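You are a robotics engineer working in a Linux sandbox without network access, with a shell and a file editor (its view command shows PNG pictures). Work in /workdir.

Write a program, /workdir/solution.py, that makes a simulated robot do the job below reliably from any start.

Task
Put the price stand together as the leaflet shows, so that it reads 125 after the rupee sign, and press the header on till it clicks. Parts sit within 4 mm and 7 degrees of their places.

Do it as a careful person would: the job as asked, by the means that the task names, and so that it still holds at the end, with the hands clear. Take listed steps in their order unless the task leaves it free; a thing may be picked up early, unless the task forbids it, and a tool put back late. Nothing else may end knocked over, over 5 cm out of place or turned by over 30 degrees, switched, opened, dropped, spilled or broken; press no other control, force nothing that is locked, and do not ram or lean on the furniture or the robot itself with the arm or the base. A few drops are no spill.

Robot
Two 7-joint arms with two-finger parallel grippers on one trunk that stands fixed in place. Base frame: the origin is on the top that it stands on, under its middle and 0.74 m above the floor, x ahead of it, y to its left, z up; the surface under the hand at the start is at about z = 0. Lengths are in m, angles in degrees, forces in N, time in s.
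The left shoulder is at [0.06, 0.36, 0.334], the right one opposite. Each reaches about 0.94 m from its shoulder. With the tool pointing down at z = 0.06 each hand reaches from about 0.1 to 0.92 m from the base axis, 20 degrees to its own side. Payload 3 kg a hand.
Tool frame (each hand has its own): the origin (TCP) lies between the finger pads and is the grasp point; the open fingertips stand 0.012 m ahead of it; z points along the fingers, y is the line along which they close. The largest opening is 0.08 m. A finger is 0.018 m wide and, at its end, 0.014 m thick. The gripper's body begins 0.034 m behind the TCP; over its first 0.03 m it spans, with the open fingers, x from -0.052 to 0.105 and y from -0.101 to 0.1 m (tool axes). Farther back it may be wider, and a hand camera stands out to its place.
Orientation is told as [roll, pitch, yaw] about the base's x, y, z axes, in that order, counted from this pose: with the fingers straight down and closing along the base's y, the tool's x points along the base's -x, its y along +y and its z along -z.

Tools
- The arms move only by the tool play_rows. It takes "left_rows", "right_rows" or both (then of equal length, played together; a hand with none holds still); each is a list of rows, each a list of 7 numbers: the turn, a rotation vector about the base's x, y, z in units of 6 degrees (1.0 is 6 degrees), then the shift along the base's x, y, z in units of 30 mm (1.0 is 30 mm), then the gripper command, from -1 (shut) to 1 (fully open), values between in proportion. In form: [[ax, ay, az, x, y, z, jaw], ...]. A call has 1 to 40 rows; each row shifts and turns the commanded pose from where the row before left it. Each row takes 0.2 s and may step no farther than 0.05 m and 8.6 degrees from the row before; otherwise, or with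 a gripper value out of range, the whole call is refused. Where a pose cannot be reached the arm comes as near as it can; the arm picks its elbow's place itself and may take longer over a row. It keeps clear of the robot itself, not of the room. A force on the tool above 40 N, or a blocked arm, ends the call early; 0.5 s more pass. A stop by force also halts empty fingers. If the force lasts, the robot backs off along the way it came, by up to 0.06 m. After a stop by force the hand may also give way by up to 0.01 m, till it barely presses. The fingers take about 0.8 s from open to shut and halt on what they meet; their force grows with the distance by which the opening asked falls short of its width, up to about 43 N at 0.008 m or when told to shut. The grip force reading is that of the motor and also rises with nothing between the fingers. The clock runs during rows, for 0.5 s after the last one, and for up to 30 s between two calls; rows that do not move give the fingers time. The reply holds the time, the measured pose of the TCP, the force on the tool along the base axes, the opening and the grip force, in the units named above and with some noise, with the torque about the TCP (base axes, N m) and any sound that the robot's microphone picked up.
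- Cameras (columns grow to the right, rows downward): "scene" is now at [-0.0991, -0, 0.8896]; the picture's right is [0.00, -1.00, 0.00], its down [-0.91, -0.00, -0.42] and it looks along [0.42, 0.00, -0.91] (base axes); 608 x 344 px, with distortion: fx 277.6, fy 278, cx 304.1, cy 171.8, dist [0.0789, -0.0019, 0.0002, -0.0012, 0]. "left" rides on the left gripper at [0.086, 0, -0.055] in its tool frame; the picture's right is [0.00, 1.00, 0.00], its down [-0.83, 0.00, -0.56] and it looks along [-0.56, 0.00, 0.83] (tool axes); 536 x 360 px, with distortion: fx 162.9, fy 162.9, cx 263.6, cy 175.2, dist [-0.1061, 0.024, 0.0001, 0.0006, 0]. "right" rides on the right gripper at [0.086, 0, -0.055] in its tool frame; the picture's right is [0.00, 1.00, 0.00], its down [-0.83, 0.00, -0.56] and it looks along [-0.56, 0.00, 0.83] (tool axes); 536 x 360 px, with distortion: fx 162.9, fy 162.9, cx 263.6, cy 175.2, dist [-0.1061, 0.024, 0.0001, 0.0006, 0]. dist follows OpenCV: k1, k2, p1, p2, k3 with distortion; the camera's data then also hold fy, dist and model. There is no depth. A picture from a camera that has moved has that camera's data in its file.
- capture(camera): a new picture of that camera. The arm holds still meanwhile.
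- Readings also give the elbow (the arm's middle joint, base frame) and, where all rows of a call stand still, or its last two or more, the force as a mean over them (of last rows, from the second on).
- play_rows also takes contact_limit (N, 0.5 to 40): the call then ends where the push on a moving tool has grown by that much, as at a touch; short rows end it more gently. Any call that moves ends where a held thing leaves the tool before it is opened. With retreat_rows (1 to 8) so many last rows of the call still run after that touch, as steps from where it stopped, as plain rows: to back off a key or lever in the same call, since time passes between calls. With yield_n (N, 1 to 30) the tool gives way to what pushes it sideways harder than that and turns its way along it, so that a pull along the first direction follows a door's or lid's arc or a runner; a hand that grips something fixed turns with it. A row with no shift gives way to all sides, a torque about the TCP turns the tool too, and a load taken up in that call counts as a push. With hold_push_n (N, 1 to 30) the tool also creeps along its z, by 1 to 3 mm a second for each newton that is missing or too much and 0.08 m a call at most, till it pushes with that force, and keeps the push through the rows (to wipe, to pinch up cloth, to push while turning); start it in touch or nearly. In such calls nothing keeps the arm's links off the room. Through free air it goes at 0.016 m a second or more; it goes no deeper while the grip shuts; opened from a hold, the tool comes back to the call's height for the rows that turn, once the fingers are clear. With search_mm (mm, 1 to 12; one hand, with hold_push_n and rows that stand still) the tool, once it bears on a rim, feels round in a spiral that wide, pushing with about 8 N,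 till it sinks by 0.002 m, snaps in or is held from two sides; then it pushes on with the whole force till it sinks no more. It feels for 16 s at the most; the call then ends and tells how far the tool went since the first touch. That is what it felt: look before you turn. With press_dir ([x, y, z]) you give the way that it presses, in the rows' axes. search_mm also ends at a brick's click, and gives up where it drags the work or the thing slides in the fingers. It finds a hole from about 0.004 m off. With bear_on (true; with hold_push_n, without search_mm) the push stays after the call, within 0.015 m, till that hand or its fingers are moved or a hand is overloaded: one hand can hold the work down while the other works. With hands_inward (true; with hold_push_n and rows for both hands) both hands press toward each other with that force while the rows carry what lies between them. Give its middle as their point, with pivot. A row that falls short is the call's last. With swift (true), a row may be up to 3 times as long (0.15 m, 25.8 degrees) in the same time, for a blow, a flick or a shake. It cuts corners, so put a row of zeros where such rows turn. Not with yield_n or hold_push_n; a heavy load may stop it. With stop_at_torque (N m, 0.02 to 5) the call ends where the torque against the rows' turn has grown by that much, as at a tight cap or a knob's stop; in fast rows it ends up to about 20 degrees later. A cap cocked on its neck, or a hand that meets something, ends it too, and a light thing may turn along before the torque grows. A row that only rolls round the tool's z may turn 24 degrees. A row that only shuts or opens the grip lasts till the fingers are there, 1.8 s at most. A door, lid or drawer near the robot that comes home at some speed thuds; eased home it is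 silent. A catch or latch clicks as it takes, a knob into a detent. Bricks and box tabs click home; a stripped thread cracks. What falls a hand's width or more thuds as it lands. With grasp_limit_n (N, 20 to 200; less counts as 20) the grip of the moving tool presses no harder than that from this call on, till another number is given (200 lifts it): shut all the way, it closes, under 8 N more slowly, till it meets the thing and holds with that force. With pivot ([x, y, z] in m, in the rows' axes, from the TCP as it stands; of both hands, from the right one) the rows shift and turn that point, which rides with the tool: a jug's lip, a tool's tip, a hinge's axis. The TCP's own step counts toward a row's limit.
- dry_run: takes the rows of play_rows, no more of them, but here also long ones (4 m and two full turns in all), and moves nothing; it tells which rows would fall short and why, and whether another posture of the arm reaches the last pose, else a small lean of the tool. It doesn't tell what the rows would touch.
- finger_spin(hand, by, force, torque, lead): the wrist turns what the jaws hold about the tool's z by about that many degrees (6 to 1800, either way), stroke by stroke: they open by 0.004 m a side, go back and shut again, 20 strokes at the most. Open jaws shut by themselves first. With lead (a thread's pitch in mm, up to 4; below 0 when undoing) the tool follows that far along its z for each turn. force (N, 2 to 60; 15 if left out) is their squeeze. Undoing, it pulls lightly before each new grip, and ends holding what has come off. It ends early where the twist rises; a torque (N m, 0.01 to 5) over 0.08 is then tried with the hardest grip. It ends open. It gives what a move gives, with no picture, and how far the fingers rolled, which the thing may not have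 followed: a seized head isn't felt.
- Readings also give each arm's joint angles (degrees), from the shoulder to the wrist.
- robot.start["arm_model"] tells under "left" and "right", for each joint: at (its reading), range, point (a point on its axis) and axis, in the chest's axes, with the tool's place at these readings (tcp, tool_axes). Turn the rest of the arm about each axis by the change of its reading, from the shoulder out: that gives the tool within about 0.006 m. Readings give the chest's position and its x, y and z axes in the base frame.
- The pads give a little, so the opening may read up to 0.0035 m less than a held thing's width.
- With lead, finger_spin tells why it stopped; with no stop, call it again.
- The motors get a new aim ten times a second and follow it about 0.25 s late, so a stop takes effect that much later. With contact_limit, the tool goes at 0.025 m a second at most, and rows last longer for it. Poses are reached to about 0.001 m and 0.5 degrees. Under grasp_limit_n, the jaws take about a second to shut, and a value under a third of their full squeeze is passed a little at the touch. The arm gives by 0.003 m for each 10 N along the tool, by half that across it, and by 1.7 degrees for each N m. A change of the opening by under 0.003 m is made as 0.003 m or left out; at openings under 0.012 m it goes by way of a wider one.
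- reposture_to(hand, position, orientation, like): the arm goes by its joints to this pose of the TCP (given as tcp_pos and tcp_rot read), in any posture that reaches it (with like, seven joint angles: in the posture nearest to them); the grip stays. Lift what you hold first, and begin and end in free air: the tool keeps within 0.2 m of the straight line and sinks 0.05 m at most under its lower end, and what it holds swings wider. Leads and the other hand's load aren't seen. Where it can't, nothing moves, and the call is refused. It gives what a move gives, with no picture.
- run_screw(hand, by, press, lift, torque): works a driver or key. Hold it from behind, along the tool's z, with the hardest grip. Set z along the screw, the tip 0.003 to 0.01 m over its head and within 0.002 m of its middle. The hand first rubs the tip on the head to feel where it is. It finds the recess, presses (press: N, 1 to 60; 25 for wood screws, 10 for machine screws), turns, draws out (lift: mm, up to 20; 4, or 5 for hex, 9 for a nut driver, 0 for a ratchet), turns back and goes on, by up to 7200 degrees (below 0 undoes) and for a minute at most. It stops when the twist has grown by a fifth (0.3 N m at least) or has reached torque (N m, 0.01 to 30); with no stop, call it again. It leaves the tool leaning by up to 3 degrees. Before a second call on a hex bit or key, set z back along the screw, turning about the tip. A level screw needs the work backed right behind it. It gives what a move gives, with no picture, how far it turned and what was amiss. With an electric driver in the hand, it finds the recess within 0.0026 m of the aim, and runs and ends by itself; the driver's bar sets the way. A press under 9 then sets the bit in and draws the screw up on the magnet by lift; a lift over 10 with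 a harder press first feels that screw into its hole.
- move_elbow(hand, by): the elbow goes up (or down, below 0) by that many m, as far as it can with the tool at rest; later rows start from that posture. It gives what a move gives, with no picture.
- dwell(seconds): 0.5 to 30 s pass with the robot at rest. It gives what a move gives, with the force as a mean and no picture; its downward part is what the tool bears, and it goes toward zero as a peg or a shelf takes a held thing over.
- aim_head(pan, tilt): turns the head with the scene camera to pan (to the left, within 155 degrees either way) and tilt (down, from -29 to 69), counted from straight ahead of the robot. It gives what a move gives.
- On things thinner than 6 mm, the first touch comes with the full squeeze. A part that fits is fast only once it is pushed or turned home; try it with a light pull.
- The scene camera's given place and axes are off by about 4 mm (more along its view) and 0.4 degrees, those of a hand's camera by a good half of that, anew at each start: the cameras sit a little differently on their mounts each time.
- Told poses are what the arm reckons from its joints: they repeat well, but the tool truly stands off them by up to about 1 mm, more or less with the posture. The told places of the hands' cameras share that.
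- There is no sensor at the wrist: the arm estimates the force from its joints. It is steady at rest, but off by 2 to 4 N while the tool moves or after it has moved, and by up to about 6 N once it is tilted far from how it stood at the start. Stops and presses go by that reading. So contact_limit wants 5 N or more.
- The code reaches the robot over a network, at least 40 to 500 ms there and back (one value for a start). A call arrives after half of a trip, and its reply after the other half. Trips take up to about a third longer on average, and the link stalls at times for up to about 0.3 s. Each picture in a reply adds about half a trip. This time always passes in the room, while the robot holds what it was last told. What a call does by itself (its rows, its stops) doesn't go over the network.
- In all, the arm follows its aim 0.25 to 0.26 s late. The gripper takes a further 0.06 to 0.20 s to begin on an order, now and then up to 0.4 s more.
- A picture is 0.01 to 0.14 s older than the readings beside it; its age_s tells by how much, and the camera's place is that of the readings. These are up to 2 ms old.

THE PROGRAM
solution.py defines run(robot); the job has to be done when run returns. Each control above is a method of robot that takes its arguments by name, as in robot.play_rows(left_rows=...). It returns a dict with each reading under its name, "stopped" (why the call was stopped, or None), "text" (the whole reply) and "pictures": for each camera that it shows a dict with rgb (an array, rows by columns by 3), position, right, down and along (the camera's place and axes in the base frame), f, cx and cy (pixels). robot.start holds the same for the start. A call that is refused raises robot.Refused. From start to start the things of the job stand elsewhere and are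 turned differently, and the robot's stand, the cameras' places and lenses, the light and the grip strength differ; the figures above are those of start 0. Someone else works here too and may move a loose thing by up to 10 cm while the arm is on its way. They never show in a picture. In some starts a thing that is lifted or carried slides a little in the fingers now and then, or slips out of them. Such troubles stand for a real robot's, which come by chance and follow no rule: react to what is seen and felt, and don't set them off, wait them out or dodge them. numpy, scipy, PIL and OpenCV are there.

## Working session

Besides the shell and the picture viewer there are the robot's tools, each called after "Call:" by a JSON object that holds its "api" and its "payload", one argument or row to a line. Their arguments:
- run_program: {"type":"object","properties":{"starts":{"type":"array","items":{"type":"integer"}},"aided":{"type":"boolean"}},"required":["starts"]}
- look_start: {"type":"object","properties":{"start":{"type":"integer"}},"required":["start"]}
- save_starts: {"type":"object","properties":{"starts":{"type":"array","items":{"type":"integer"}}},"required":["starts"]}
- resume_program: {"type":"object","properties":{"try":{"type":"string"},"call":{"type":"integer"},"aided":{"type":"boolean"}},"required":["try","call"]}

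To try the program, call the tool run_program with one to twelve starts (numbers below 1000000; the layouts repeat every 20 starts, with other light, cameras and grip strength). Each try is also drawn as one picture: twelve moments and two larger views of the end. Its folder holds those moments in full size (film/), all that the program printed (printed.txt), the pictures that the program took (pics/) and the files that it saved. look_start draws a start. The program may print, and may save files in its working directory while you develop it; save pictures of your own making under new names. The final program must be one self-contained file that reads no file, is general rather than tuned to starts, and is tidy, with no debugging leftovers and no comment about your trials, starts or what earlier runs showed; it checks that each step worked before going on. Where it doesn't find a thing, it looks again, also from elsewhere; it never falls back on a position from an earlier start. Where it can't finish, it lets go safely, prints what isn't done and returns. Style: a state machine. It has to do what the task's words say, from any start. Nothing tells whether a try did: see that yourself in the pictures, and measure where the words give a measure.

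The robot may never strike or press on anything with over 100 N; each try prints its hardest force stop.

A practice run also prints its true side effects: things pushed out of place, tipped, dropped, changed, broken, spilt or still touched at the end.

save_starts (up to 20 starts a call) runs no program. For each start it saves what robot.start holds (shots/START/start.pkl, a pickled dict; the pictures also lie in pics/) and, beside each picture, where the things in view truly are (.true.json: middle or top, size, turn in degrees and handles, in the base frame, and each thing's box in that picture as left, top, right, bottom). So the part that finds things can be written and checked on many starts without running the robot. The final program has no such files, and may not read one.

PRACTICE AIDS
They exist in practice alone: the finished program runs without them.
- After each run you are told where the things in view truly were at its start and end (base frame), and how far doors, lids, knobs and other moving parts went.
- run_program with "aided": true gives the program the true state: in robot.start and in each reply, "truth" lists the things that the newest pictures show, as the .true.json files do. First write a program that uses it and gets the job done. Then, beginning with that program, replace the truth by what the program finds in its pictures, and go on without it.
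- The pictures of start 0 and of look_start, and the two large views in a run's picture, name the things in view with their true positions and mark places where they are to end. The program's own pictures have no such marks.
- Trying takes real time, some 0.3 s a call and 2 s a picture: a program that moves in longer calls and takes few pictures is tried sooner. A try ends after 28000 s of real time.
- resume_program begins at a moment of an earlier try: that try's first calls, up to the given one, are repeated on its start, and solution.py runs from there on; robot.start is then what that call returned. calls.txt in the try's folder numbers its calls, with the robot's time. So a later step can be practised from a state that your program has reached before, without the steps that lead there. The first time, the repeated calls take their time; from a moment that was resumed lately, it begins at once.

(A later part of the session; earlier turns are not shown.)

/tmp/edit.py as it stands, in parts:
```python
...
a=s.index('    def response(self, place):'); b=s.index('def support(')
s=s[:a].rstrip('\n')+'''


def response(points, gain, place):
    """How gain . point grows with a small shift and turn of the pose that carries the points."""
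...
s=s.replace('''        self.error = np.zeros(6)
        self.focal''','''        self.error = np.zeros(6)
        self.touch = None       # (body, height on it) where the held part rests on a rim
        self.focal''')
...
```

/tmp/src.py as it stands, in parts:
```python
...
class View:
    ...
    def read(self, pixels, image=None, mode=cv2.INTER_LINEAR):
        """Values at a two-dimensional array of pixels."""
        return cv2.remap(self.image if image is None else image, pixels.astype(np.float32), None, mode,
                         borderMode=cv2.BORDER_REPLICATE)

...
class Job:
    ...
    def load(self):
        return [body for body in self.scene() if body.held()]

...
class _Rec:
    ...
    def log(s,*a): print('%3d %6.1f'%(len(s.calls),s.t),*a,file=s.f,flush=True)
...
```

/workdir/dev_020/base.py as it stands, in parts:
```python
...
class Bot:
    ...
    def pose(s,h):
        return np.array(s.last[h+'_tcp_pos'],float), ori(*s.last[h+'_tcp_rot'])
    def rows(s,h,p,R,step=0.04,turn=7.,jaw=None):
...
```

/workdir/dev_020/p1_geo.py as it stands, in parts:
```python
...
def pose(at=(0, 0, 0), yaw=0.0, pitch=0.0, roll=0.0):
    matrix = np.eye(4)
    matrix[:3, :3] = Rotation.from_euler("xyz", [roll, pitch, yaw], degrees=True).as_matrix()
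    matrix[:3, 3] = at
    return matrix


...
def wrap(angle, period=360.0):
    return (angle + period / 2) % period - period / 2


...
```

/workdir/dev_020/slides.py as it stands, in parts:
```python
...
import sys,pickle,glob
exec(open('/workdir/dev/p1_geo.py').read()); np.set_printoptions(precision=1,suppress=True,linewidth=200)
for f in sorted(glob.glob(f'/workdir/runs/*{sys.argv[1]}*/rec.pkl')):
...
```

View /tmp/a.png

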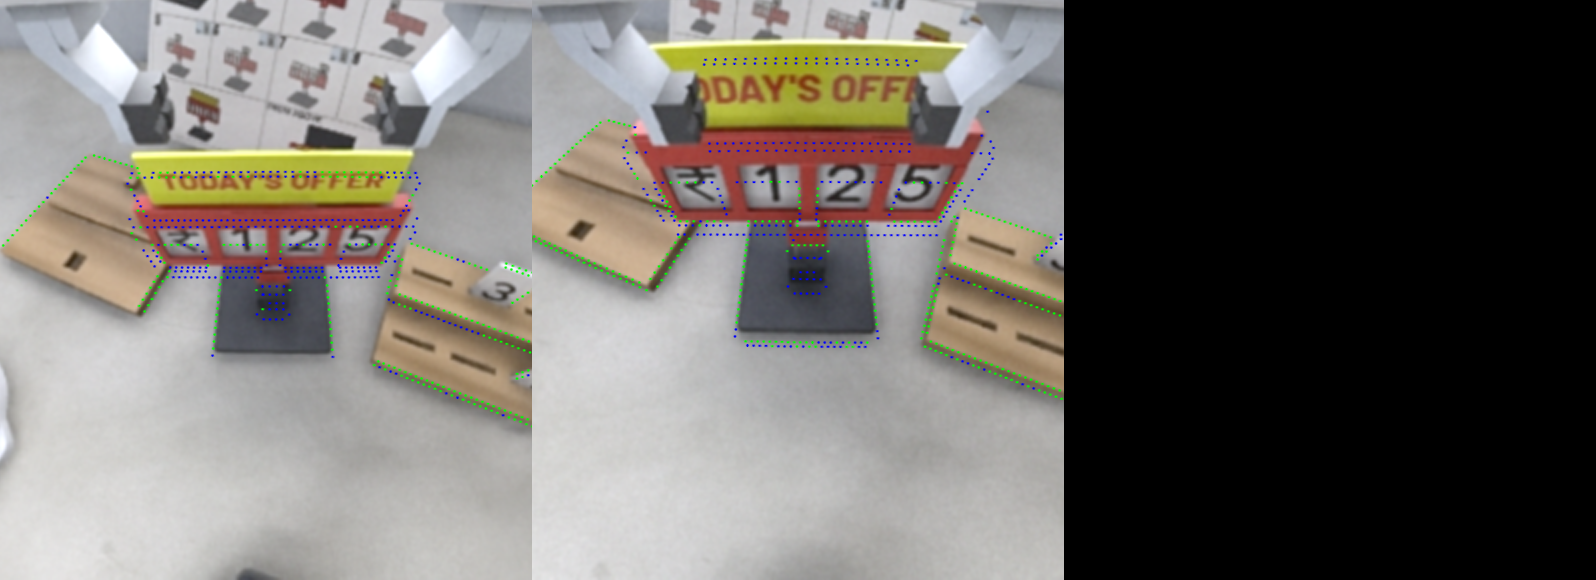

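```bash
cd /workdir && cat > dev/bias.py <<'E'
"""bias.py RUN... : D of first attempts by part, and the tried offsets (seat axes) with their outcome"""
import sys,re,glob,pickle,itertools,numpy as np
exec(open('/workdir/dev/p1_geo.py').read()); np.set_printoptions(precision=2,suppress=True,linewidth=200)
span=lambda r,s: np.arange(-round(r/s),round(r/s)+1)*s
AIMS=[(0.,0.)]+sorted(itertools.product(span(1.2,.6),span(2.1,.7)),key=lambda a:np.hypot(1.6*a[0],a[1]))
D={};T={}
vec=lambda s:np.array([float(x) for x in s.split()])
for run in sys.argv[1:]:
  for f in sorted(glob.glob(f'/workdir/runs/{run}*/log.txt')):
    d=pickle.load(open(f.replace('log.txt','rec.pkl'),'rb')); n={}; cur=None
    for l in open(f):
        m=re.search(r"INSERT \['(\w+)'\] (\w).* D \[(.*?)\]",l)
        if m:
            cur=m[1]; side='left' if m[2]=='l' else 'right'; n[cur]=n.get(cur,0)+1; off=None
            if n[cur]==1: D.setdefault(cur,[]).append(vec(m[3]))
        m=re.search(r"^ *(\d+) .*home_in True \[(.*?)\]",l)
        if m and cur:
            yaw=d['calls'][int(m[1])-1][2]; yaw=yaw.get(side+'_tcp_rot',[0,0,0])[2]; h=wrap(yaw+90,180)
            off=np.array(AIMS[n[cur]-1])+vec(m[2])[:2]@pose(yaw=h)[:2,:2]
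        m=re.search(r"TRY \[(.*?)\]",l)
        if m: off=vec(m[1])[:2]
        m=re.search(r"pushed 6 .*over mouth (\S+)",l)
        if m and cur:
            if off is not None: T.setdefault(cur,[]).append((*off,float(m[1])<-5,n[cur]))
            cur=None
for k,v in D.items():
    v=np.array(v); t=np.array(T[k]); ok=t[:,2]>0
    print(k,len(v),'D',v.mean(0),v.std(0),'first ok %.2f'%ok[t[:,3]==1].mean(),'ok at',t[ok,:2].mean(0),'fail at',t[~ok,:2].mean(0) if (~ok).any() else '', 'first: ok',t[ok&(t[:,3]<3),:2].mean(0),'fail',t[~ok&(t[:,3]<3),:2].mean(0) if (~ok).any() else '')
E
python dev/bias.py 015 020
```

```text
stem 22 D [-0.35 -0.22  0.66] [1.08 1.05 0.43] first ok 0.36 ok at [ 0.01 -0.13] fail at [-0.06 -0.05] first: ok [-0.07 -0.06] fail [-0.01 -0.02]
frame 21 D [ 0.2  -0.02  0.73] [0.67 0.68 0.52] first ok 1.00 ok at [-0.04  0.04] fail at  first: ok [-0.04  0.04] fail 
rupee 20 D [-0.24  0.32  0.42] [0.99 0.88 0.35] first ok 0.55 ok at [-0.11  0.22] fail at [ 0.05 -0.12] first: ok [-0.08  0.01] fail [0.07 0.04]
1 20 D [-0.43  0.22  0.33] [0.88 0.79 0.37] first ok 0.95 ok at [0.1  0.06] fail at [-0.02 -0.34] first: ok [0.11 0.02] fail [ 0.15 -0.12]
2 20 D [-0.17  0.04 -0.12] [0.9  0.84 0.61] first ok 0.90 ok at [-0.01 -0.03] fail at [-0.12  0.04] first: ok [-0.01 -0.03] fail [-0.12  0.04]
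5 20 D [-0.17  0.23 -0.01] [0.93 0.74 0.71] first ok 0.45 ok at [-0.04 -0.2 ] fail at [-0.03  0.04] first: ok [0.02 0.04] fail [0.01 0.06]
header 20 D [-0.16 -0.2   0.01] [0.78 0.58 0.55] first ok 1.00 ok at [ 0.   -0.01] fail at  first: ok [ 0.   -0.01] fail 
```

```bash
cd /workdir; ls; cat dev/build.sh; cat dev/p1_geo.py dev/p2_arm.py dev/p3_model.py
```

```text
dev
dev_014
dev_015
dev_020
pics
runs
shots
solution.py
start0
#!/bin/bash
cd /workdir; cat dev/p1_geo.py dev/p2_arm.py dev/p3_model.py dev/p4_vision.py dev/p5_job.py > solution.py
[ "$1" = debug ] && cat dev/debug.py >> solution.py
python -m py_compile solution.py && rm -rf __pycache__; wc -l solution.py
"""Put the price stand together: stem, frame, the tiles for "rupee 1 2 5", then the header.

The hand cameras find the foot and the two holders by colour. Box models of the parts are
then fitted to the edges in the pictures, the held part and its seat together, and the part
is fed in under a force limit. The state machine in Job checks every step.
"""
import contextlib
import itertools

import cv2
import numpy as np
from numpy.linalg import inv, norm
from scipy.optimize import linear_sum_assignment
from scipy.spatial.transform import Rotation

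MM = 0.001
DEG = np.pi / 180


# ---------------------------------------------------------------- poses (4 x 4 matrices)

def pose(at=(0, 0, 0), yaw=0.0, pitch=0.0, roll=0.0):
    matrix = np.eye(4)
    matrix[:3, :3] = Rotation.from_euler("xyz", [roll, pitch, yaw], degrees=True).as_matrix()
    matrix[:3, 3] = at
    return matrix


FINGERS_DOWN = np.diag([-1.0, 1.0, -1.0, 1.0])


def hand_pose(at, yaw, lean=0.0):
    """Fingers down; a positive lean tips the hand toward the side of its camera."""
    return pose(at, yaw, -lean) @ FINGERS_DOWN


def nudge(change):
    """The pose for a shift and a rotation vector."""
    matrix = np.eye(4)
    matrix[:3, :3] = cv2.Rodrigues(np.asarray(change[3:], float))[0]
    matrix[:3, 3] = change[:3]
    return matrix


def shifted(matrix, by):
    return pose(by) @ matrix


def raised(matrix, height):
    """The same pose, at this height at least."""
    return shifted(matrix, (0, 0, max(0.0, height - matrix[2, 3])))


def difference(start, goal):
    """Shift and rotation vector from one pose to another, in the base's axes."""
    turn = Rotation.from_matrix(goal[:3, :3] @ start[:3, :3].T).as_rotvec()
    return np.r_[goal[:3, 3] - start[:3, 3], turn]


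def advanced(matrix, change):
    result = nudge(np.r_[0, 0, 0, change[3:]]) @ matrix
    result[:3, 3] = matrix[:3, 3] + change[:3]
    return result


def carry(matrix, points):
    return np.asarray(points) @ matrix[:3, :3].T + matrix[:3, 3]


def heading(matrix):
    return np.degrees(np.arctan2(matrix[1, 0], matrix[0, 0]))


def wrap(angle, period=360.0):
    return (angle + period / 2) % period - period / 2


def spread(x, y, z, roll, pitch, yaw):
    """Standard deviations of a pose, given in millimetres and degrees."""
    return np.array([x * MM, y * MM, z * MM, roll * DEG, pitch * DEG, yaw * DEG])


# ---------------------------------------------------------------- the arms

TRAVEL = 0.30       # height of the TCP between places
MOUNT_SPREAD = spread(2.5, 2.5, 4.0, 0.3, 0.3, 0.3)


class Trouble(Exception):
    """The job cannot go on."""


class Bumped(Exception):
    """The arm was stopped where nothing should have been in its way."""


class Slipped(Exception):
    """The part has left the fingers."""


def camera_pose(picture):
    matrix = pose(picture["position"])
    axes = np.array([picture["right"], picture["down"], picture["along"]]).T
    matrix[:3, :3] = Rotation.from_matrix(axes).as_matrix()
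    return matrix


class Arm:
    """One arm with its gripper and its camera."""

    def __init__(self, robot, side):
        self.robot, self.side = robot, side
        self.sign = 1 if side == "left" else -1
        self.shoulder = np.add(robot.start["chest position"], robot.start["arm_model"][side]["point"][1])
        self.sounds = []
        self.note(robot.start)
        self.jaw = 1.0
        self.parked = self.laden = False
        self.told_mount = inv(self.pose) @ camera_pose(robot.start["pictures"][side])
        self.mount_error = np.zeros(6)
        self.mount_doubt = np.diag(MOUNT_SPREAD ** 2)

    def note(self, reply):
        roll, pitch, yaw = reply[self.side + "_tcp_rot"]
        self.pose = pose(reply[self.side + "_tcp_pos"], yaw, pitch, roll) @ FINGERS_DOWN
        self.width = reply[self.side + "_width"]
        self.force = np.array(reply[self.side + "_contact_force"])
        self.stopped = reply["stopped"]
        self.sounds += [line for line in reply["text"].splitlines() if line.startswith("heard")]

    def row(self, change):
        return [float(v) for v in np.r_[change[3:] / (6 * DEG), change[:3] / 0.03, self.jaw]]

    def rows_through(self, goals, step, turn):
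        """Rows along straight lines through these poses, no longer than step and turn."""
        rows, start = [], self.pose
        for goal in goals:
            change = difference(start, goal)
            count = int(np.ceil(max(norm(change[:3]) / step, norm(change[3:]) / (turn * DEG), 1e-3)))
            rows += [self.row(change / count)] * count
            start = goal
        return rows

    def play(self, rows, **options):
        """False if the arm was stopped."""
        for first in range(0, len(rows), 40):
            self.note(self.robot.play_rows(**{self.side + "_rows": rows[first:first + 40]}, **options))
            if self.laden and (self.width < 0.002 or "left the tool" in str(self.stopped)):
                raise Slipped()
            if self.stopped:
                return False
        return True

    def move(self, *goals, step=0.035, turn=7.0, **options):
        """Go through these poses. False if the arm was stopped."""
        return self.play(self.rows_through(goals, step, turn), **options)

    def go(self, *goals, **options):
        """Go through free air."""
        if not self.move(*goals, **options):
            raise Bumped(self.stopped)

    def can_follow(self, *goals):
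        rows = self.rows_through(goals, 0.05, 15.0)
        if len(rows) > 40:
            rows = self.rows_through(goals, 0.15, 40.0)
        try:
            return "every row is in reach" in self.robot.dry_run(**{self.side + "_rows": rows})["text"]
        except self.robot.Refused:
            return False

    def set_opening(self, width):
        self.jaw = float(np.clip(width / 0.04 - 1, -1, 1))

    def grip(self, width):
        self.set_opening(width)
        self.play([self.row(np.zeros(6))])

    def bearing(self, at):
        return np.degrees(np.arctan2(at[1] - self.shoulder[1], at[0] - self.shoulder[0]))

    def wrist_turn(self, tool):
        """About where the last joint stands with the elbow up."""
        return self.sign * wrap(heading(tool @ FINGERS_DOWN) - self.bearing(tool[:3, 3]))

    def strain(self, tool):
        """0 for a pose in the middle of the arm's range, 1 and more where it cannot be held."""
        flange = tool[:3, 3] - 0.207 * tool[:3, 2] - self.shoulder
        outward = flange - tool[:3, 2] * (flange @ tool[:3, 2])
        stretch = norm(flange - 0.088 * outward / norm(outward))
        return max(abs(stretch - 0.468) / 0.235, abs(self.wrist_turn(tool) + 20) / 130)

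    def swing(self, bearing, radius, height):
        """Turn the whole arm about its shoulder, with the elbow up."""
        at = self.shoulder + radius * np.array([np.cos(bearing * DEG), np.sin(bearing * DEG), 0])
        at[2] = height
        like = [-self.sign * bearing, -36 + 230 * (radius - 0.36), 0, 140, 0, 65, 0]
        self.note(self.robot.reposture_to(hand=self.side, position=[float(v) for v in at],
                                          orientation=[0.0, 0.0, float(bearing)], like=[float(v) for v in like]))
        if self.stopped:
            raise Bumped(self.stopped)

    def draw_in(self):
        """Up and toward the shoulder, away from whatever stands behind the work."""
        outward = self.pose[:3, 3] - self.shoulder
        outward[2] = 0
        high = shifted(raised(self.pose, 0.38), -0.02 * outward / norm(outward))
        near = shifted(high, -(norm(outward) - 0.40) * outward / norm(outward))
        self.go(high, near)

    def park(self):
        if not self.parked:
            self.draw_in()
            for bearing, radius, height in ((0, 0.36, 0.38), (65, 0.36, 0.38), (134, 0.46, 0.33)):
                self.swing(self.sign * bearing, radius, height)
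            self.parked = True

    def unpark(self):
        """Bring the hand over the work."""
        for bearing in (65, 0) if self.parked else ():
            self.swing(self.sign * bearing, 0.36, 0.38)
        self.swing(-self.sign * 55, 0.42, 0.36)
        self.parked = False


# ---------------------------------------------------------------- the things, as boxes
# A thing's origin is the middle of its underside; its front faces -x. Boxes are in
# millimetres: (x from, x to, y from, y to, z from, z to).

ON_TABLE = spread(15, 15, 1.0, 0.15, 0.15, 5.0)
IN_HOLDER = spread(0.5, 0.5, 0.2, 0.15, 0.4, 0.7)
ON_RIB = spread(0.5, 4.0, 0.2, 0.15, 0.4, 0.7)
IN_SOCKET = spread(0.4, 0.4, 0.3, 1.0, 0.7, 2.0)
IN_POCKET = spread(0.5, 0.5, 0.3, 0.3, 1.0, 1.0)
JUST_GRIPPED = spread(0.2, 1.0, 0.3, 0.1, 0.3, 0.3)
IN_FINGERS = spread(0.2, 0.5, 1.5, 0.3, 0.3, 0.3)
SLID_IN_FINGERS = spread(0.2, 1.5, 2.0, 2.0, 0.3, 0.3)


def block(depth, width, bottom, top):
    return [(-depth / 2, depth / 2, -width / 2, width / 2, bottom, top)]


def mirrored(*boxes):
    return list(boxes) + [(a, b, -d, -c, e, f) for a, b, c, d, e, f in boxes]


def socket(outer, bottom, top):
    far, near = outer / 2, 10.35
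    return ([(-far, -near, -far, far, bottom, top), (near, far, -far, far, bottom, top)]
            + mirrored((-near, near, near, far, bottom, top)))


class Body:
    """A rigid thing. Its pose is its seat in a parent (a body, an arm or the table) and a fitted error."""

    def __init__(self, name, rounding=0.0, **boxes_by_colour):
        self.name = name
        self.colours = [colour for colour, boxes in boxes_by_colour.items() for _ in boxes]
        self.boxes = np.vstack(list(boxes_by_colour.values())).reshape(-1, 3, 2) * MM
        self.height = self.boxes[:, 2, 1].max()
        self.rounding = np.broadcast_to(rounding, len(self.boxes)) * MM       # of each box's edges
        self.put(None, None, ON_TABLE)

    def put(self, parent, seat, play, pivot=(0, 0, 0)):
        self.parent, self.seat, self.play = parent, seat, play
        self.pivot = pose(pivot)
        self.error = np.zeros(6)

    def chain(self):
        """This body and those that carry it."""
        return [self] + (self.parent.chain() if isinstance(self.parent, Body) else [])

    def known(self):
        return all(body.seat is not None for body in self.chain())

    def held(self):
        return isinstance(self.parent, Arm)

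    def in_parent(self):
        return self.seat @ self.pivot @ nudge(self.error) @ inv(self.pivot)

    def pose(self, tool=None):
        if self.held():
            return (self.parent.pose if tool is None else tool) @ self.in_parent()
        return self.in_parent() if self.parent is None else self.parent.pose() @ self.in_parent()


@contextlib.contextmanager
def unchanged(things):
    """Try something out: afterwards these things are as they were."""
    kept = [dict(vars(thing)) for thing in things]
    try:
        yield
    finally:
        for thing, state in zip(things, kept):
            vars(thing).update(state)


def make_foot():
    return Body("foot", (5.5, 0, 0, 0, 0), dark=block(125.4, 125.4, 0, 14.6) + socket(33.6, 14.6, 45.5))


def make_stem():
    return Body("stem", 0.9, metal=block(19.6, 19.6, 0, 84.7))


def make_frame():
    plates = [(3, 7, -99, 99, 20.3, 78), (-7, 3, -99, 99, 20.3, 29), (-7, -3, -99, 99, 29, 33)]
    walls = block(6, 3.3, 29, 78) + mirrored((-3, 3, 46.55, 49.85, 29, 78), (-3, 3, 94.8, 99, 29, 78))
    lips = [(-7, -3, -5.5, 5.5, 33, 78)] + mirrored((-7, -3, 42.7, 53.7, 33, 78), (-7, -3, 90.9, 99, 33, 78))
    return Body("frame", 0.9, red=plates + walls + lips + socket(30, 0, 20))


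def make_header():
    return Body("header", 0.9, red=block(14, 197.8, 0, 25.3), yellow=block(4, 169.8, 25.3, 70.1))


def make_tile(name):
    return Body(name, white=block(4.8, 43.7, 0, 69.9))


def make_board():
    return Body("parts holder", wood=block(190.2, 219.8, 0, 17.9))


def make_rack():
    return Body("tile holder", wood=[(-69.8, 0, -99.8, 99.8, 0, 16.8), (0, 69.8, -99.8, 99.8, 0, 39)])


def make_fingers(opening):
    inner = opening / 2 / MM
    return Body("fingers", robot=mirrored((-10, 10, inner - 0.5, inner + 15.5, -13, 12),
                                          (-11, 11, inner, inner + 22, -40, -6),
                                          (-12, 12, inner, inner + 28, -40, -14)))


HAND = Body("hand", robot=[(-33, 33, -101, 101, -130, -34), (-52, 105, -30, 30, -100, -34)])
MAST = Body("mast", robot=block(110, 110, 0, 60) + block(90, 70, 60, 140) + block(50, 50, 140, 900))
ARM_BASE = Body("arm's base", robot=[(-150, 75, -75, 75, 0, 140), (-150, 30, -100, 100, 0, 140)])

BOARD_SEATS = {"stem": (-0.0681, 0, 0.006), "header": (-0.0102, 0, 0.018), "frame": (0.0648, 0, 0.018)}
RACK_SEATS = [(x, y, z) for x, z in ((-0.035, 0.008), (0.035, 0.030)) for y in (0.064, 0.0, -0.064)]
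POCKETS = {"rupee": 0.0723, "1": 0.0241, "2": -0.0241, "5": -0.0723}


def cast(origin, rays, solids):
    """What the rays meet first among (pose, boxes) solids: ray length, running box number, face normal."""
    nearest, number, normal = np.full(len(rays), np.inf), np.full(len(rays), -1), np.zeros((len(rays), 3))
    each, first = np.arange(len(rays)), 0
    for place, boxes in solids:
        local = rays @ place[:3, :3] + 1e-12
        cuts = (boxes - carry(inv(place), origin)[:, None])[None] / local[:, None, :, None]
        enters, leaves = np.minimum(cuts[..., 0], cuts[..., 1]), np.maximum(cuts[..., 0], cuts[..., 1])
        length = enters.max(2)
        length[(length > leaves.min(2)) | (length <= 0)] = np.inf
        box = length.argmin(1)
        axis = enters[each, box].argmax(1)
        closer = length[each, box] < nearest
        nearest[closer] = length[each, box][closer]
        number[closer] = first + box[closer]
        normal[closer] = (-np.sign(local[each, axis])[:, None] * place[:3, :3].T[axis])[closer]
        first += len(boxes)
    return nearest, number, normal


def gap(body, place, other, other_place):
    """The widest slab that parts two bodies along one of their axes; below 0 where they meet."""
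    axes = np.vstack([place[:3, :3].T, other_place[:3, :3].T])
    spans = []
    for thing, where in ((body, place), (other, other_place)):
        half = np.diff(thing.boxes, axis=2)[..., 0] / 2
        spans.append((carry(where, thing.boxes.mean(2)) @ axes.T, half @ np.abs(axes @ where[:3, :3]).T))
    (middle, reach), (other_middle, other_reach) = spans
    return (np.abs(middle[:, None] - other_middle) - reach[:, None] - other_reach).max(2).min()
```

```bash
cd /workdir; cat dev/p4_vision.py
```

```text
# ---------------------------------------------------------------- seeing

VIEW_SPREAD = spread(0.2, 0.2, 0.2, 0.04, 0.04, 0.04)     # of the told pose, between nearby views
BLEED = 0.22        # pixels by which a bright thing seems to reach into a dark one
CLEAR_ROWS = 0.77   # below this share of a picture the gripper's body fills it


def ramp(values, low, high):
    return np.clip((values - low) / (high - low), 0, 1)


def balanced(rgb):
    """The picture in units of the bright, nearly grey table top."""
    image = cv2.GaussianBlur(rgb.astype(np.float32), (0, 0), 0.6) + 3
    pixels = image[:int(0.6 * len(image)):3, ::3].reshape(-1, 3)
    tint = np.log(pixels / pixels.mean(1, keepdims=True))
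    grey = np.zeros(3)
    for width in (0.25, 0.15, 0.1):
        miss = norm(tint - grey, axis=1)
        plain = pixels[miss <= max(width, np.percentile(miss, 10))]
        white = np.median(plain[plain.sum(1) >= np.median(plain.sum(1))], axis=0)
        grey = np.log(white / white.mean())
    return image / white


class View:
    """A picture of a hand camera, with the pose that the hand had."""

    def __init__(self, arm, picture):
        self.arm, self.fingers = arm, make_fingers(arm.width)
        self.told_tool = camera_pose(picture) @ inv(arm.told_mount)
        self.error = np.zeros(6)
        self.mount_before = arm.mount_error, arm.mount_doubt
        self.focal = np.array([picture["f"], picture.get("fy", picture["f"])])
        self.centre = np.array([picture["cx"], picture["cy"]])
        self.lens = picture.get("dist", np.zeros(5))
        self.image = balanced(picture["rgb"])
        red, green, blue = np.log(self.image).transpose(2, 0, 1)
        warm, reddish = ramp(red - blue, 0.18, 0.3), ramp(red - green, 0.35, 0.5)
        yellowish = ramp(green - blue, 0.42, 0.55) * (1 - reddish)
        self.masks = {"red": warm * reddish, "yellow": warm * yellowish,
                      "wood": warm * (1 - reddish) * (1 - yellowish),
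                      "dark": ramp(-green, 0.3, 0.6) * ramp(blue - red, -0.12, 0.0),
                      "white": ramp(green, -1.0, -0.7) * (1 - warm)}

    def tool(self):
        return self.told_tool @ nudge(self.error)

    def camera(self):
        return self.tool() @ self.arm.told_mount @ nudge(self.arm.mount_error)

    def project(self, points):
        local = carry(inv(self.camera()), points)
        depth = np.maximum(local[..., 2], 1e-4)
        x, y = local[..., 0] / depth, local[..., 1] / depth
        square = np.minimum(x * x + y * y, 4.0)
        k1, k2, p1, p2, k3 = self.lens
        swell = 1 + square * (k1 + square * (k2 + square * k3))
        return self.centre + self.focal * np.stack([x * swell + 2 * p1 * x * y + p2 * (square + 2 * x * x),
                                                    y * swell + 2 * p2 * x * y + p1 * (square + 2 * y * y)], -1)

    def shows(self, pixels):
        rows, columns = self.image.shape[:2]
        return ((pixels > 6) & (pixels < (columns - 7, CLEAR_ROWS * rows))).all(-1)

    def read(self, pixels, image=None, mode=cv2.INTER_LINEAR):
        """Values at a two-dimensional array of pixels."""
        return cv2.remap(self.image if image is None else image, pixels.astype(np.float32), None, mode,
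                         borderMode=cv2.BORDER_REPLICATE)

    def solids(self, scene):
        return [(body.pose(self.tool()), body.boxes) for body in scene] + [(self.tool(), self.fingers.boxes)]

    def unhidden(self, points, scene):
        """Which of the points the camera has in plain view."""
        eye = self.camera()[:3, 3]
        rays = points.reshape(-1, 3) - eye
        short = (1 - cast(eye, rays, self.solids(scene))[0]) * norm(rays, axis=1)
        return self.shows(self.project(points)) & (short < 0.001).reshape(points.shape[:-1])


class Outline:
    """Points on those edges of a body that a view should show, each with room to both sides."""

    def __init__(self, view, body, scene, room):
        self.view, self.body = view, body
        place, eye = body.pose(view.tool()), view.camera()[:3, 3]
        corners = np.array(list(itertools.product((0, 1), repeat=3)))
        pairs = [(a, b) for a in range(8) for b in range(a) if np.abs(corners[a] - corners[b]).sum() == 1]
        ends = body.boxes[:, np.arange(3), corners][:, pairs].reshape(-1, 2, 3)
        length = np.minimum(norm(np.diff(view.project(carry(place, ends)), axis=1)[:, 0], axis=1), 300)
        count = np.where(length > 4, np.clip((length - 3) / 3, 1, 40), 0).astype(int)
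        edge = np.repeat(np.arange(len(ends)), count)
        order = np.arange(len(edge)) - np.repeat(np.cumsum(count) - count, count)
        share = (1.5 + (order + 0.5) * (length - 3)[edge] / count[edge]) / length[edge]
        along = ends[edge, 1] - ends[edge, 0]
        points = carry(place, ends[edge, 0] + share[:, None] * along)
        to_corner = np.minimum(share, 1 - share) * norm(along, axis=1)
        keep = view.shows(view.project(points)) & (to_corner > body.rounding[edge // 12])
        edge, points, along = edge[keep], points[keep], along[keep] @ place[:3, :3].T

        pixels = view.project(points)
        slopes = np.stack([view.project(points + step) - pixels for step in 1e-5 * np.eye(3)], -1) / 1e-5
        across = np.einsum("nij,nj->ni", slopes, along)[:, ::-1] * (-1, 1)
        across /= norm(across, axis=1)[:, None] + 1e-12
        gain = np.einsum("ni,nij->nj", across, slopes)
        one_pixel = gain / (gain ** 2).sum(1)[:, None].clip(1e-9)

        rays = points - eye + np.array([-0.03, 0.03, -room, room])[:, None, None] * one_pixel
        reach, box, normal = cast(eye, rays.reshape(-1, 3), view.solids(scene))
        beyond = (reach.reshape(4, -1)[:2] - 1) * norm(points - eye, axis=1)
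        box, normal = box.reshape(4, -1), normal.reshape(4, -1, 3)
        names = [colour for thing in scene + [view.fingers] for colour in thing.colours] + ["table"]
        colour = np.array(names)[box]
        own = sum(len(thing.boxes) for thing in scene[:scene.index(body)]) + edge // 12
        on_edge = ((box[:2] == own) & (np.abs(beyond) < 0.0006)).any(0) & (beyond > -0.0006).all(0)
        bold = colour[0] != colour[1]
        folded = (normal[0] * normal[1]).sum(1) < 0.5
        alone = ((colour[:2] == colour[2:]) & (np.abs(normal[:2] - normal[2:]).sum(2) < 0.3)).all(0)
        keep = on_edge & (bold | folded) & alone & (colour != "robot").all(0)
        self.edge, self.across, self.gain, self.bold = edge[keep], across[keep], gain[keep], bold[keep]

        outward = (corners[pairs, :].sum(1) - 1)[self.edge % 12]
        grazed = np.abs(self.gain @ place[:3, :3]) * outward / norm(self.gain, axis=1)[:, None]
        rim = np.abs(np.sign(self.gain @ place[:3, :3] * outward).sum(1)) == 2
        inset = (np.where(rim[:, None], grazed, outward * 0.5 ** 0.5) - outward) @ place[:3, :3].T
        self.points = points[keep] + body.rounding[self.edge // 12, None] * inset
        self.pixels = view.project(self.points)
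        self.vague = np.where(rim & self.bold, 0.1 * MM, 0.25 * MM + 0.1 * body.rounding[self.edge // 12])
        self.outward, self.inset, self.rim = outward, inset, rim

    def measure(self, reach):
        """How far across the nearest clear edge lies from each point, in pixels, and its contrast."""
        if not len(self.edge):
            return np.zeros(0), np.zeros(0)
        steps = np.arange(-reach - 0.75, reach + 0.8, 0.25)
        line = self.pixels[:, None] + steps[:, None] * self.across[:, None]
        side = (self.across[:, ::-1] * (-1, 1))[:, None]
        profile = sum(self.view.read(line + k * side, mode=cv2.INTER_CUBIC) for k in (-1, 0, 1)) / 3
        slope = norm(profile[:, 4:] - profile[:, :-4], axis=2)
        before, here, after, steps = slope[:, :-2], slope[:, 1:-1], slope[:, 2:], steps[3:-3]
        merit = np.where((here >= before) & (here > after), here * np.exp(-(steps / reach) ** 2), 0)
        best = np.arange(len(merit)), merit.argmax(1)
        bend = np.minimum(before[best] - 2 * here[best] + after[best], -1e-6)
        offset = steps[best[1]] + np.clip(0.125 * (before[best] - after[best]) / bend, -0.25, 0.25)
        light = profile.mean(2)
        rise = ((light[:, 4:] - light[:, :-4]) / (light[:, 2:-2] + 0.05))[:, 1:-1][best]
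        return offset + BLEED * self.bold * np.clip(2 * rise, -1, 1), np.where(merit[best] > 0, here[best], 0)


def response(points, gain, place):
    """How gain . point grows with a small shift and turn of the pose that carries the points."""
    return np.hstack([gain @ place[:3, :3], np.cross(points - place[:3, 3], gain) @ place[:3, :3]])


def fit(views, bodies, scene, reaches=(3, 2, 1.5)):
    """Move the bodies, the views and the camera's mount till the outlines lie on the pictured edges."""
    arm = views[0].arm
    free = views + bodies
    slot = {thing: slice(6 * k + 6, 6 * k + 12) for k, thing in enumerate(free)}
    apart = [norm(difference(view.told_tool, views[-1].told_tool) * (1, 1, 1, 0.1, 0.1, 0.1)) for view in views]
    spreads = np.concatenate([np.ones(6)] + [VIEW_SPREAD * (0.6 + 8 * distance) for distance in apart]
                             + [body.play for body in bodies])
    prior = np.diag(spreads ** -2)
    mount_before, doubt_before = views[0].mount_before
    prior[:6, :6] = inv(doubt_before)

    for reach in reaches:
        slopes, misses, weights = [], [], []
        for view, body in itertools.product(views, bodies):
            outline = Outline(view, body, scene, min(reach, 2.5))
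            points, gain = outline.points, outline.gain
            slope = np.zeros((len(points), len(prior)))
            slope[:, :6] = -response(points, gain, view.camera())
            if not body.held():
                slope[:, slot[view]] = -response(points, gain, view.tool())
            for link in body.chain():
                if link in slot:
                    slope[:, slot[link]] = response(points, gain, link.pose(view.tool()) @ link.pivot)
            miss, contrast = outline.measure(reach)
            shared = 0.12 ** 2 + (outline.vague * norm(gain, axis=1)) ** 2
            variance = 0.25 ** 2 + shared * np.bincount(outline.edge)[outline.edge]
            slopes.append(slope)
            misses.append(miss)
            weights.append(ramp(contrast, 0.03, 0.1) / variance)
        slope, miss, weight = np.vstack(slopes), np.concatenate(misses), np.concatenate(weights)
        errors = np.concatenate([arm.mount_error - mount_before] + [thing.error for thing in free])
        change = np.zeros(len(prior))
        for tolerance in np.geomspace(reach, max(0.5, reach / 4), 6):
            trust = weight / (1 + ((slope @ change - miss) / tolerance) ** 2)
            stiffness = slope.T @ (slope * trust[:, None]) + prior
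            change = np.linalg.solve(stiffness, slope.T @ (trust * miss) - prior @ errors)
        arm.mount_error = arm.mount_error + change[:6]
        for thing in free:
            thing.error = thing.error + change[slot[thing]]
    arm.mount_doubt = inv(stiffness)[:6, :6] + np.diag((0.04 * MOUNT_SPREAD) ** 2)


def trial(views, body, scene, seat, play, reaches):
    """Fit a body from this seat in its parent, changing nothing: its support, and where it came to lie."""
    with unchanged([body, views[0].arm] + views):
        body.put(body.parent, seat, play, body.pivot[:3, 3])
        fit(views, [body], scene, reaches)
        return support(views, body, scene), body.in_parent()


def support(views, body, scene):
    """The share of a body's outline that lies on an edge in the pictures; the newest one must agree."""
    found = []
    for view in views:
        outline = Outline(view, body, scene, 1.5)
        miss, contrast = outline.measure(1.5)
        found.append(((np.abs(miss) < 0.8) & (contrast > 0.04))[outline.bold])
    return min(np.concatenate(found + [np.zeros(5)]).mean(), np.append(found[-1], np.ones(8)).mean() + 0.15)


def scan(view, body, scene, start, drops, rolls=(0.0,)):
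    """How well the picture shows the body at each drop and roll from a pose in its parent, and those poses."""
    seats = [start @ body.pivot @ pose((0, 0, -drop), roll=roll) @ inv(body.pivot)
             for drop, roll in itertools.product(drops, rolls)]
    with unchanged([body]):
        body.seat, body.error = start, np.zeros(6)
        outline, place = Outline(view, body, scene, 1.0), body.pose(view.tool())
    if not len(outline.edge):
        return np.zeros(len(seats)), seats
    moves = place @ inv(start) @ np.array(seats) @ inv(place)
    pixels = view.project(outline.points @ moves[:, :3, :3].transpose(0, 2, 1) + moves[:, None, :3, 3])
    along = outline.across[:, ::-1] * (-1, 1)
    step = sum(view.read(pixels + k * along + outline.across) - view.read(pixels + k * along - outline.across)
               for k in (-1, 0, 1)) / 3
    contrast = norm(step, axis=2) * view.shows(pixels)
    telling = np.minimum(np.abs(outline.gain @ place[:3, 2]) * MM, 0.4) / np.bincount(outline.edge)[outline.edge] ** 0.8
    return (contrast / (contrast + 0.05)) @ telling / telling.sum(), seats


def span(reach, step):
    return np.arange(-round(reach / step), round(reach / step) + 1) * step


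# The strokes of each sign, in millimetres to the right of the tile's middle and above its underside.
SIGNS = {
    "rupee": [[(-11, 45), (12, 45)], [(-11, 36), (12, 36)],
              [(-4, 45), (2, 43), (3, 36), (1, 30), (-4, 27), (-9, 26), (5, 12)]],
    "1": [[(-7, 37), (2, 46), (2, 12)]],
    "2": [[(-10, 37), (-7, 43), (0, 46), (7, 43), (10, 37), (7, 30), (-9, 12), (11, 12)]],
    "3": [[(-9, 41), (-5, 45), (0, 46), (6, 44), (9, 38), (6, 32), (-2, 30), (6, 28), (10, 21), (7, 14),
           (0, 12), (-7, 14), (-11, 19)]],
    "5": [[(10, 45), (-7, 45), (-8, 31), (-2, 34), (5, 32), (9, 27), (9, 19), (5, 13), (-1, 11), (-7, 14),
           (-10, 19)]],
    "7": [[(-11, 45), (10, 45), (-3, 12)]],
}


def read_sign(views, tile, scene):
    """How well the tile's front matches each of SIGNS, from -1 to 1, in the view that shows it best."""
    right, up = np.meshgrid(np.arange(-15, 16), np.arange(12, 50))
    face = np.stack([np.full(right.shape, -2.5), -right, up], -1) * MM
    best, scores = 0.0, np.zeros(len(SIGNS))
    for view in views:
        points = carry(tile.pose(view.tool()), face)
        seen, pixels = view.unhidden(points, scene), view.project(points)
        stretch = np.linalg.svd([pixels[19, 16] - pixels[19, 15], pixels[20, 15] - pixels[19, 15]])[1]
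        if seen.mean() < 0.7 or stretch[1] * seen.mean() ** 3 <= best:
            continue
        best = stretch[1] * seen.mean() ** 3
        light = view.read(pixels, mode=cv2.INTER_CUBIC).mean(2)
        ink = (1 - light / cv2.blur(cv2.dilate(light, np.ones((5, 15))), (9, 9)))[seen]
        for k, strokes in enumerate(SIGNS.values()):
            drawn = np.zeros((46, 39), np.float32)
            cv2.polylines(drawn, [np.add(line, (19, -8)).astype(np.int32) for line in strokes], False, 1, 3)
            drawn = cv2.GaussianBlur(drawn, (0, 0), 1.5)
            scores[k] = max(np.corrcoef(drawn[row:row + 38, column:column + 31][seen], ink)[0, 1]
                            for row in range(1, 8) for column in range(2, 7))
    return np.nan_to_num(scores)


CELL = 0.003
TABLE = np.stack(np.meshgrid(np.arange(-0.05, 0.7, CELL), np.arange(-0.65, 0.75, CELL), [0.0],
                             indexing="ij"), -1)[:, :, 0]


def map_from_above(views, height, value, held):
    """The mean of value(masks) over the views, on a level grid; 0 where none sees it."""
    total, count = 0, 0
    for view in views:
        points = TABLE + (0, 0, height)
        seen = np.repeat(np.repeat(view.unhidden(points[::3, ::3], held), 3, 0), 3, 1)
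        seen = seen[:TABLE.shape[0], :TABLE.shape[1]]
        total = total + seen * view.read(view.project(points), value(view.masks))
        count = count + seen
    return (total / np.maximum(count, 1)).astype(np.float32)


def likely_places(views, body, headings, held):
    """Poses on the table where the colour has the body's size and shape, the best first."""
    colour, size = body.colours[0], body.boxes[:, :2, 1].max(0)
    height = body.boxes[:2, 2, 1].mean() if colour == "wood" else body.boxes[0, 2, 1]
    inside = map_from_above(views, height, lambda m: 2 * m[colour] + m["red"] + m["yellow"] - 1, held)
    around = map_from_above(views, height, lambda m: 2 * m[colour] - 1, held)
    steps = np.arange(-60, 61) * CELL
    grid = np.stack(np.meshgrid(steps, steps, indexing="ij"), -1)
    scores = []
    for angle in headings:
        outside = (np.abs(grid @ pose(yaw=angle)[:2, :2]) - size).max(-1)
        core, band = (outside < 0) & (outside > -0.025), (outside > 0) & (outside < 0.02)
        scores.append(sum(cv2.filter2D(image, -1, (sign * part / part.sum()).astype(np.float32)) / 2
                          for image, part, sign in ((inside, core, 1), (around, band, -1))))
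    best, angle = np.max(scores, 0), np.argmax(scores, 0)
    places = []
    while len(places) < 3 and best.max() > 0.3:
        cell = np.unravel_index(best.argmax(), best.shape)
        places.append(pose(TABLE[cell], headings[angle[cell]]))
        best[norm(TABLE - TABLE[cell], axis=-1) < 0.06] = 0
    return places
```

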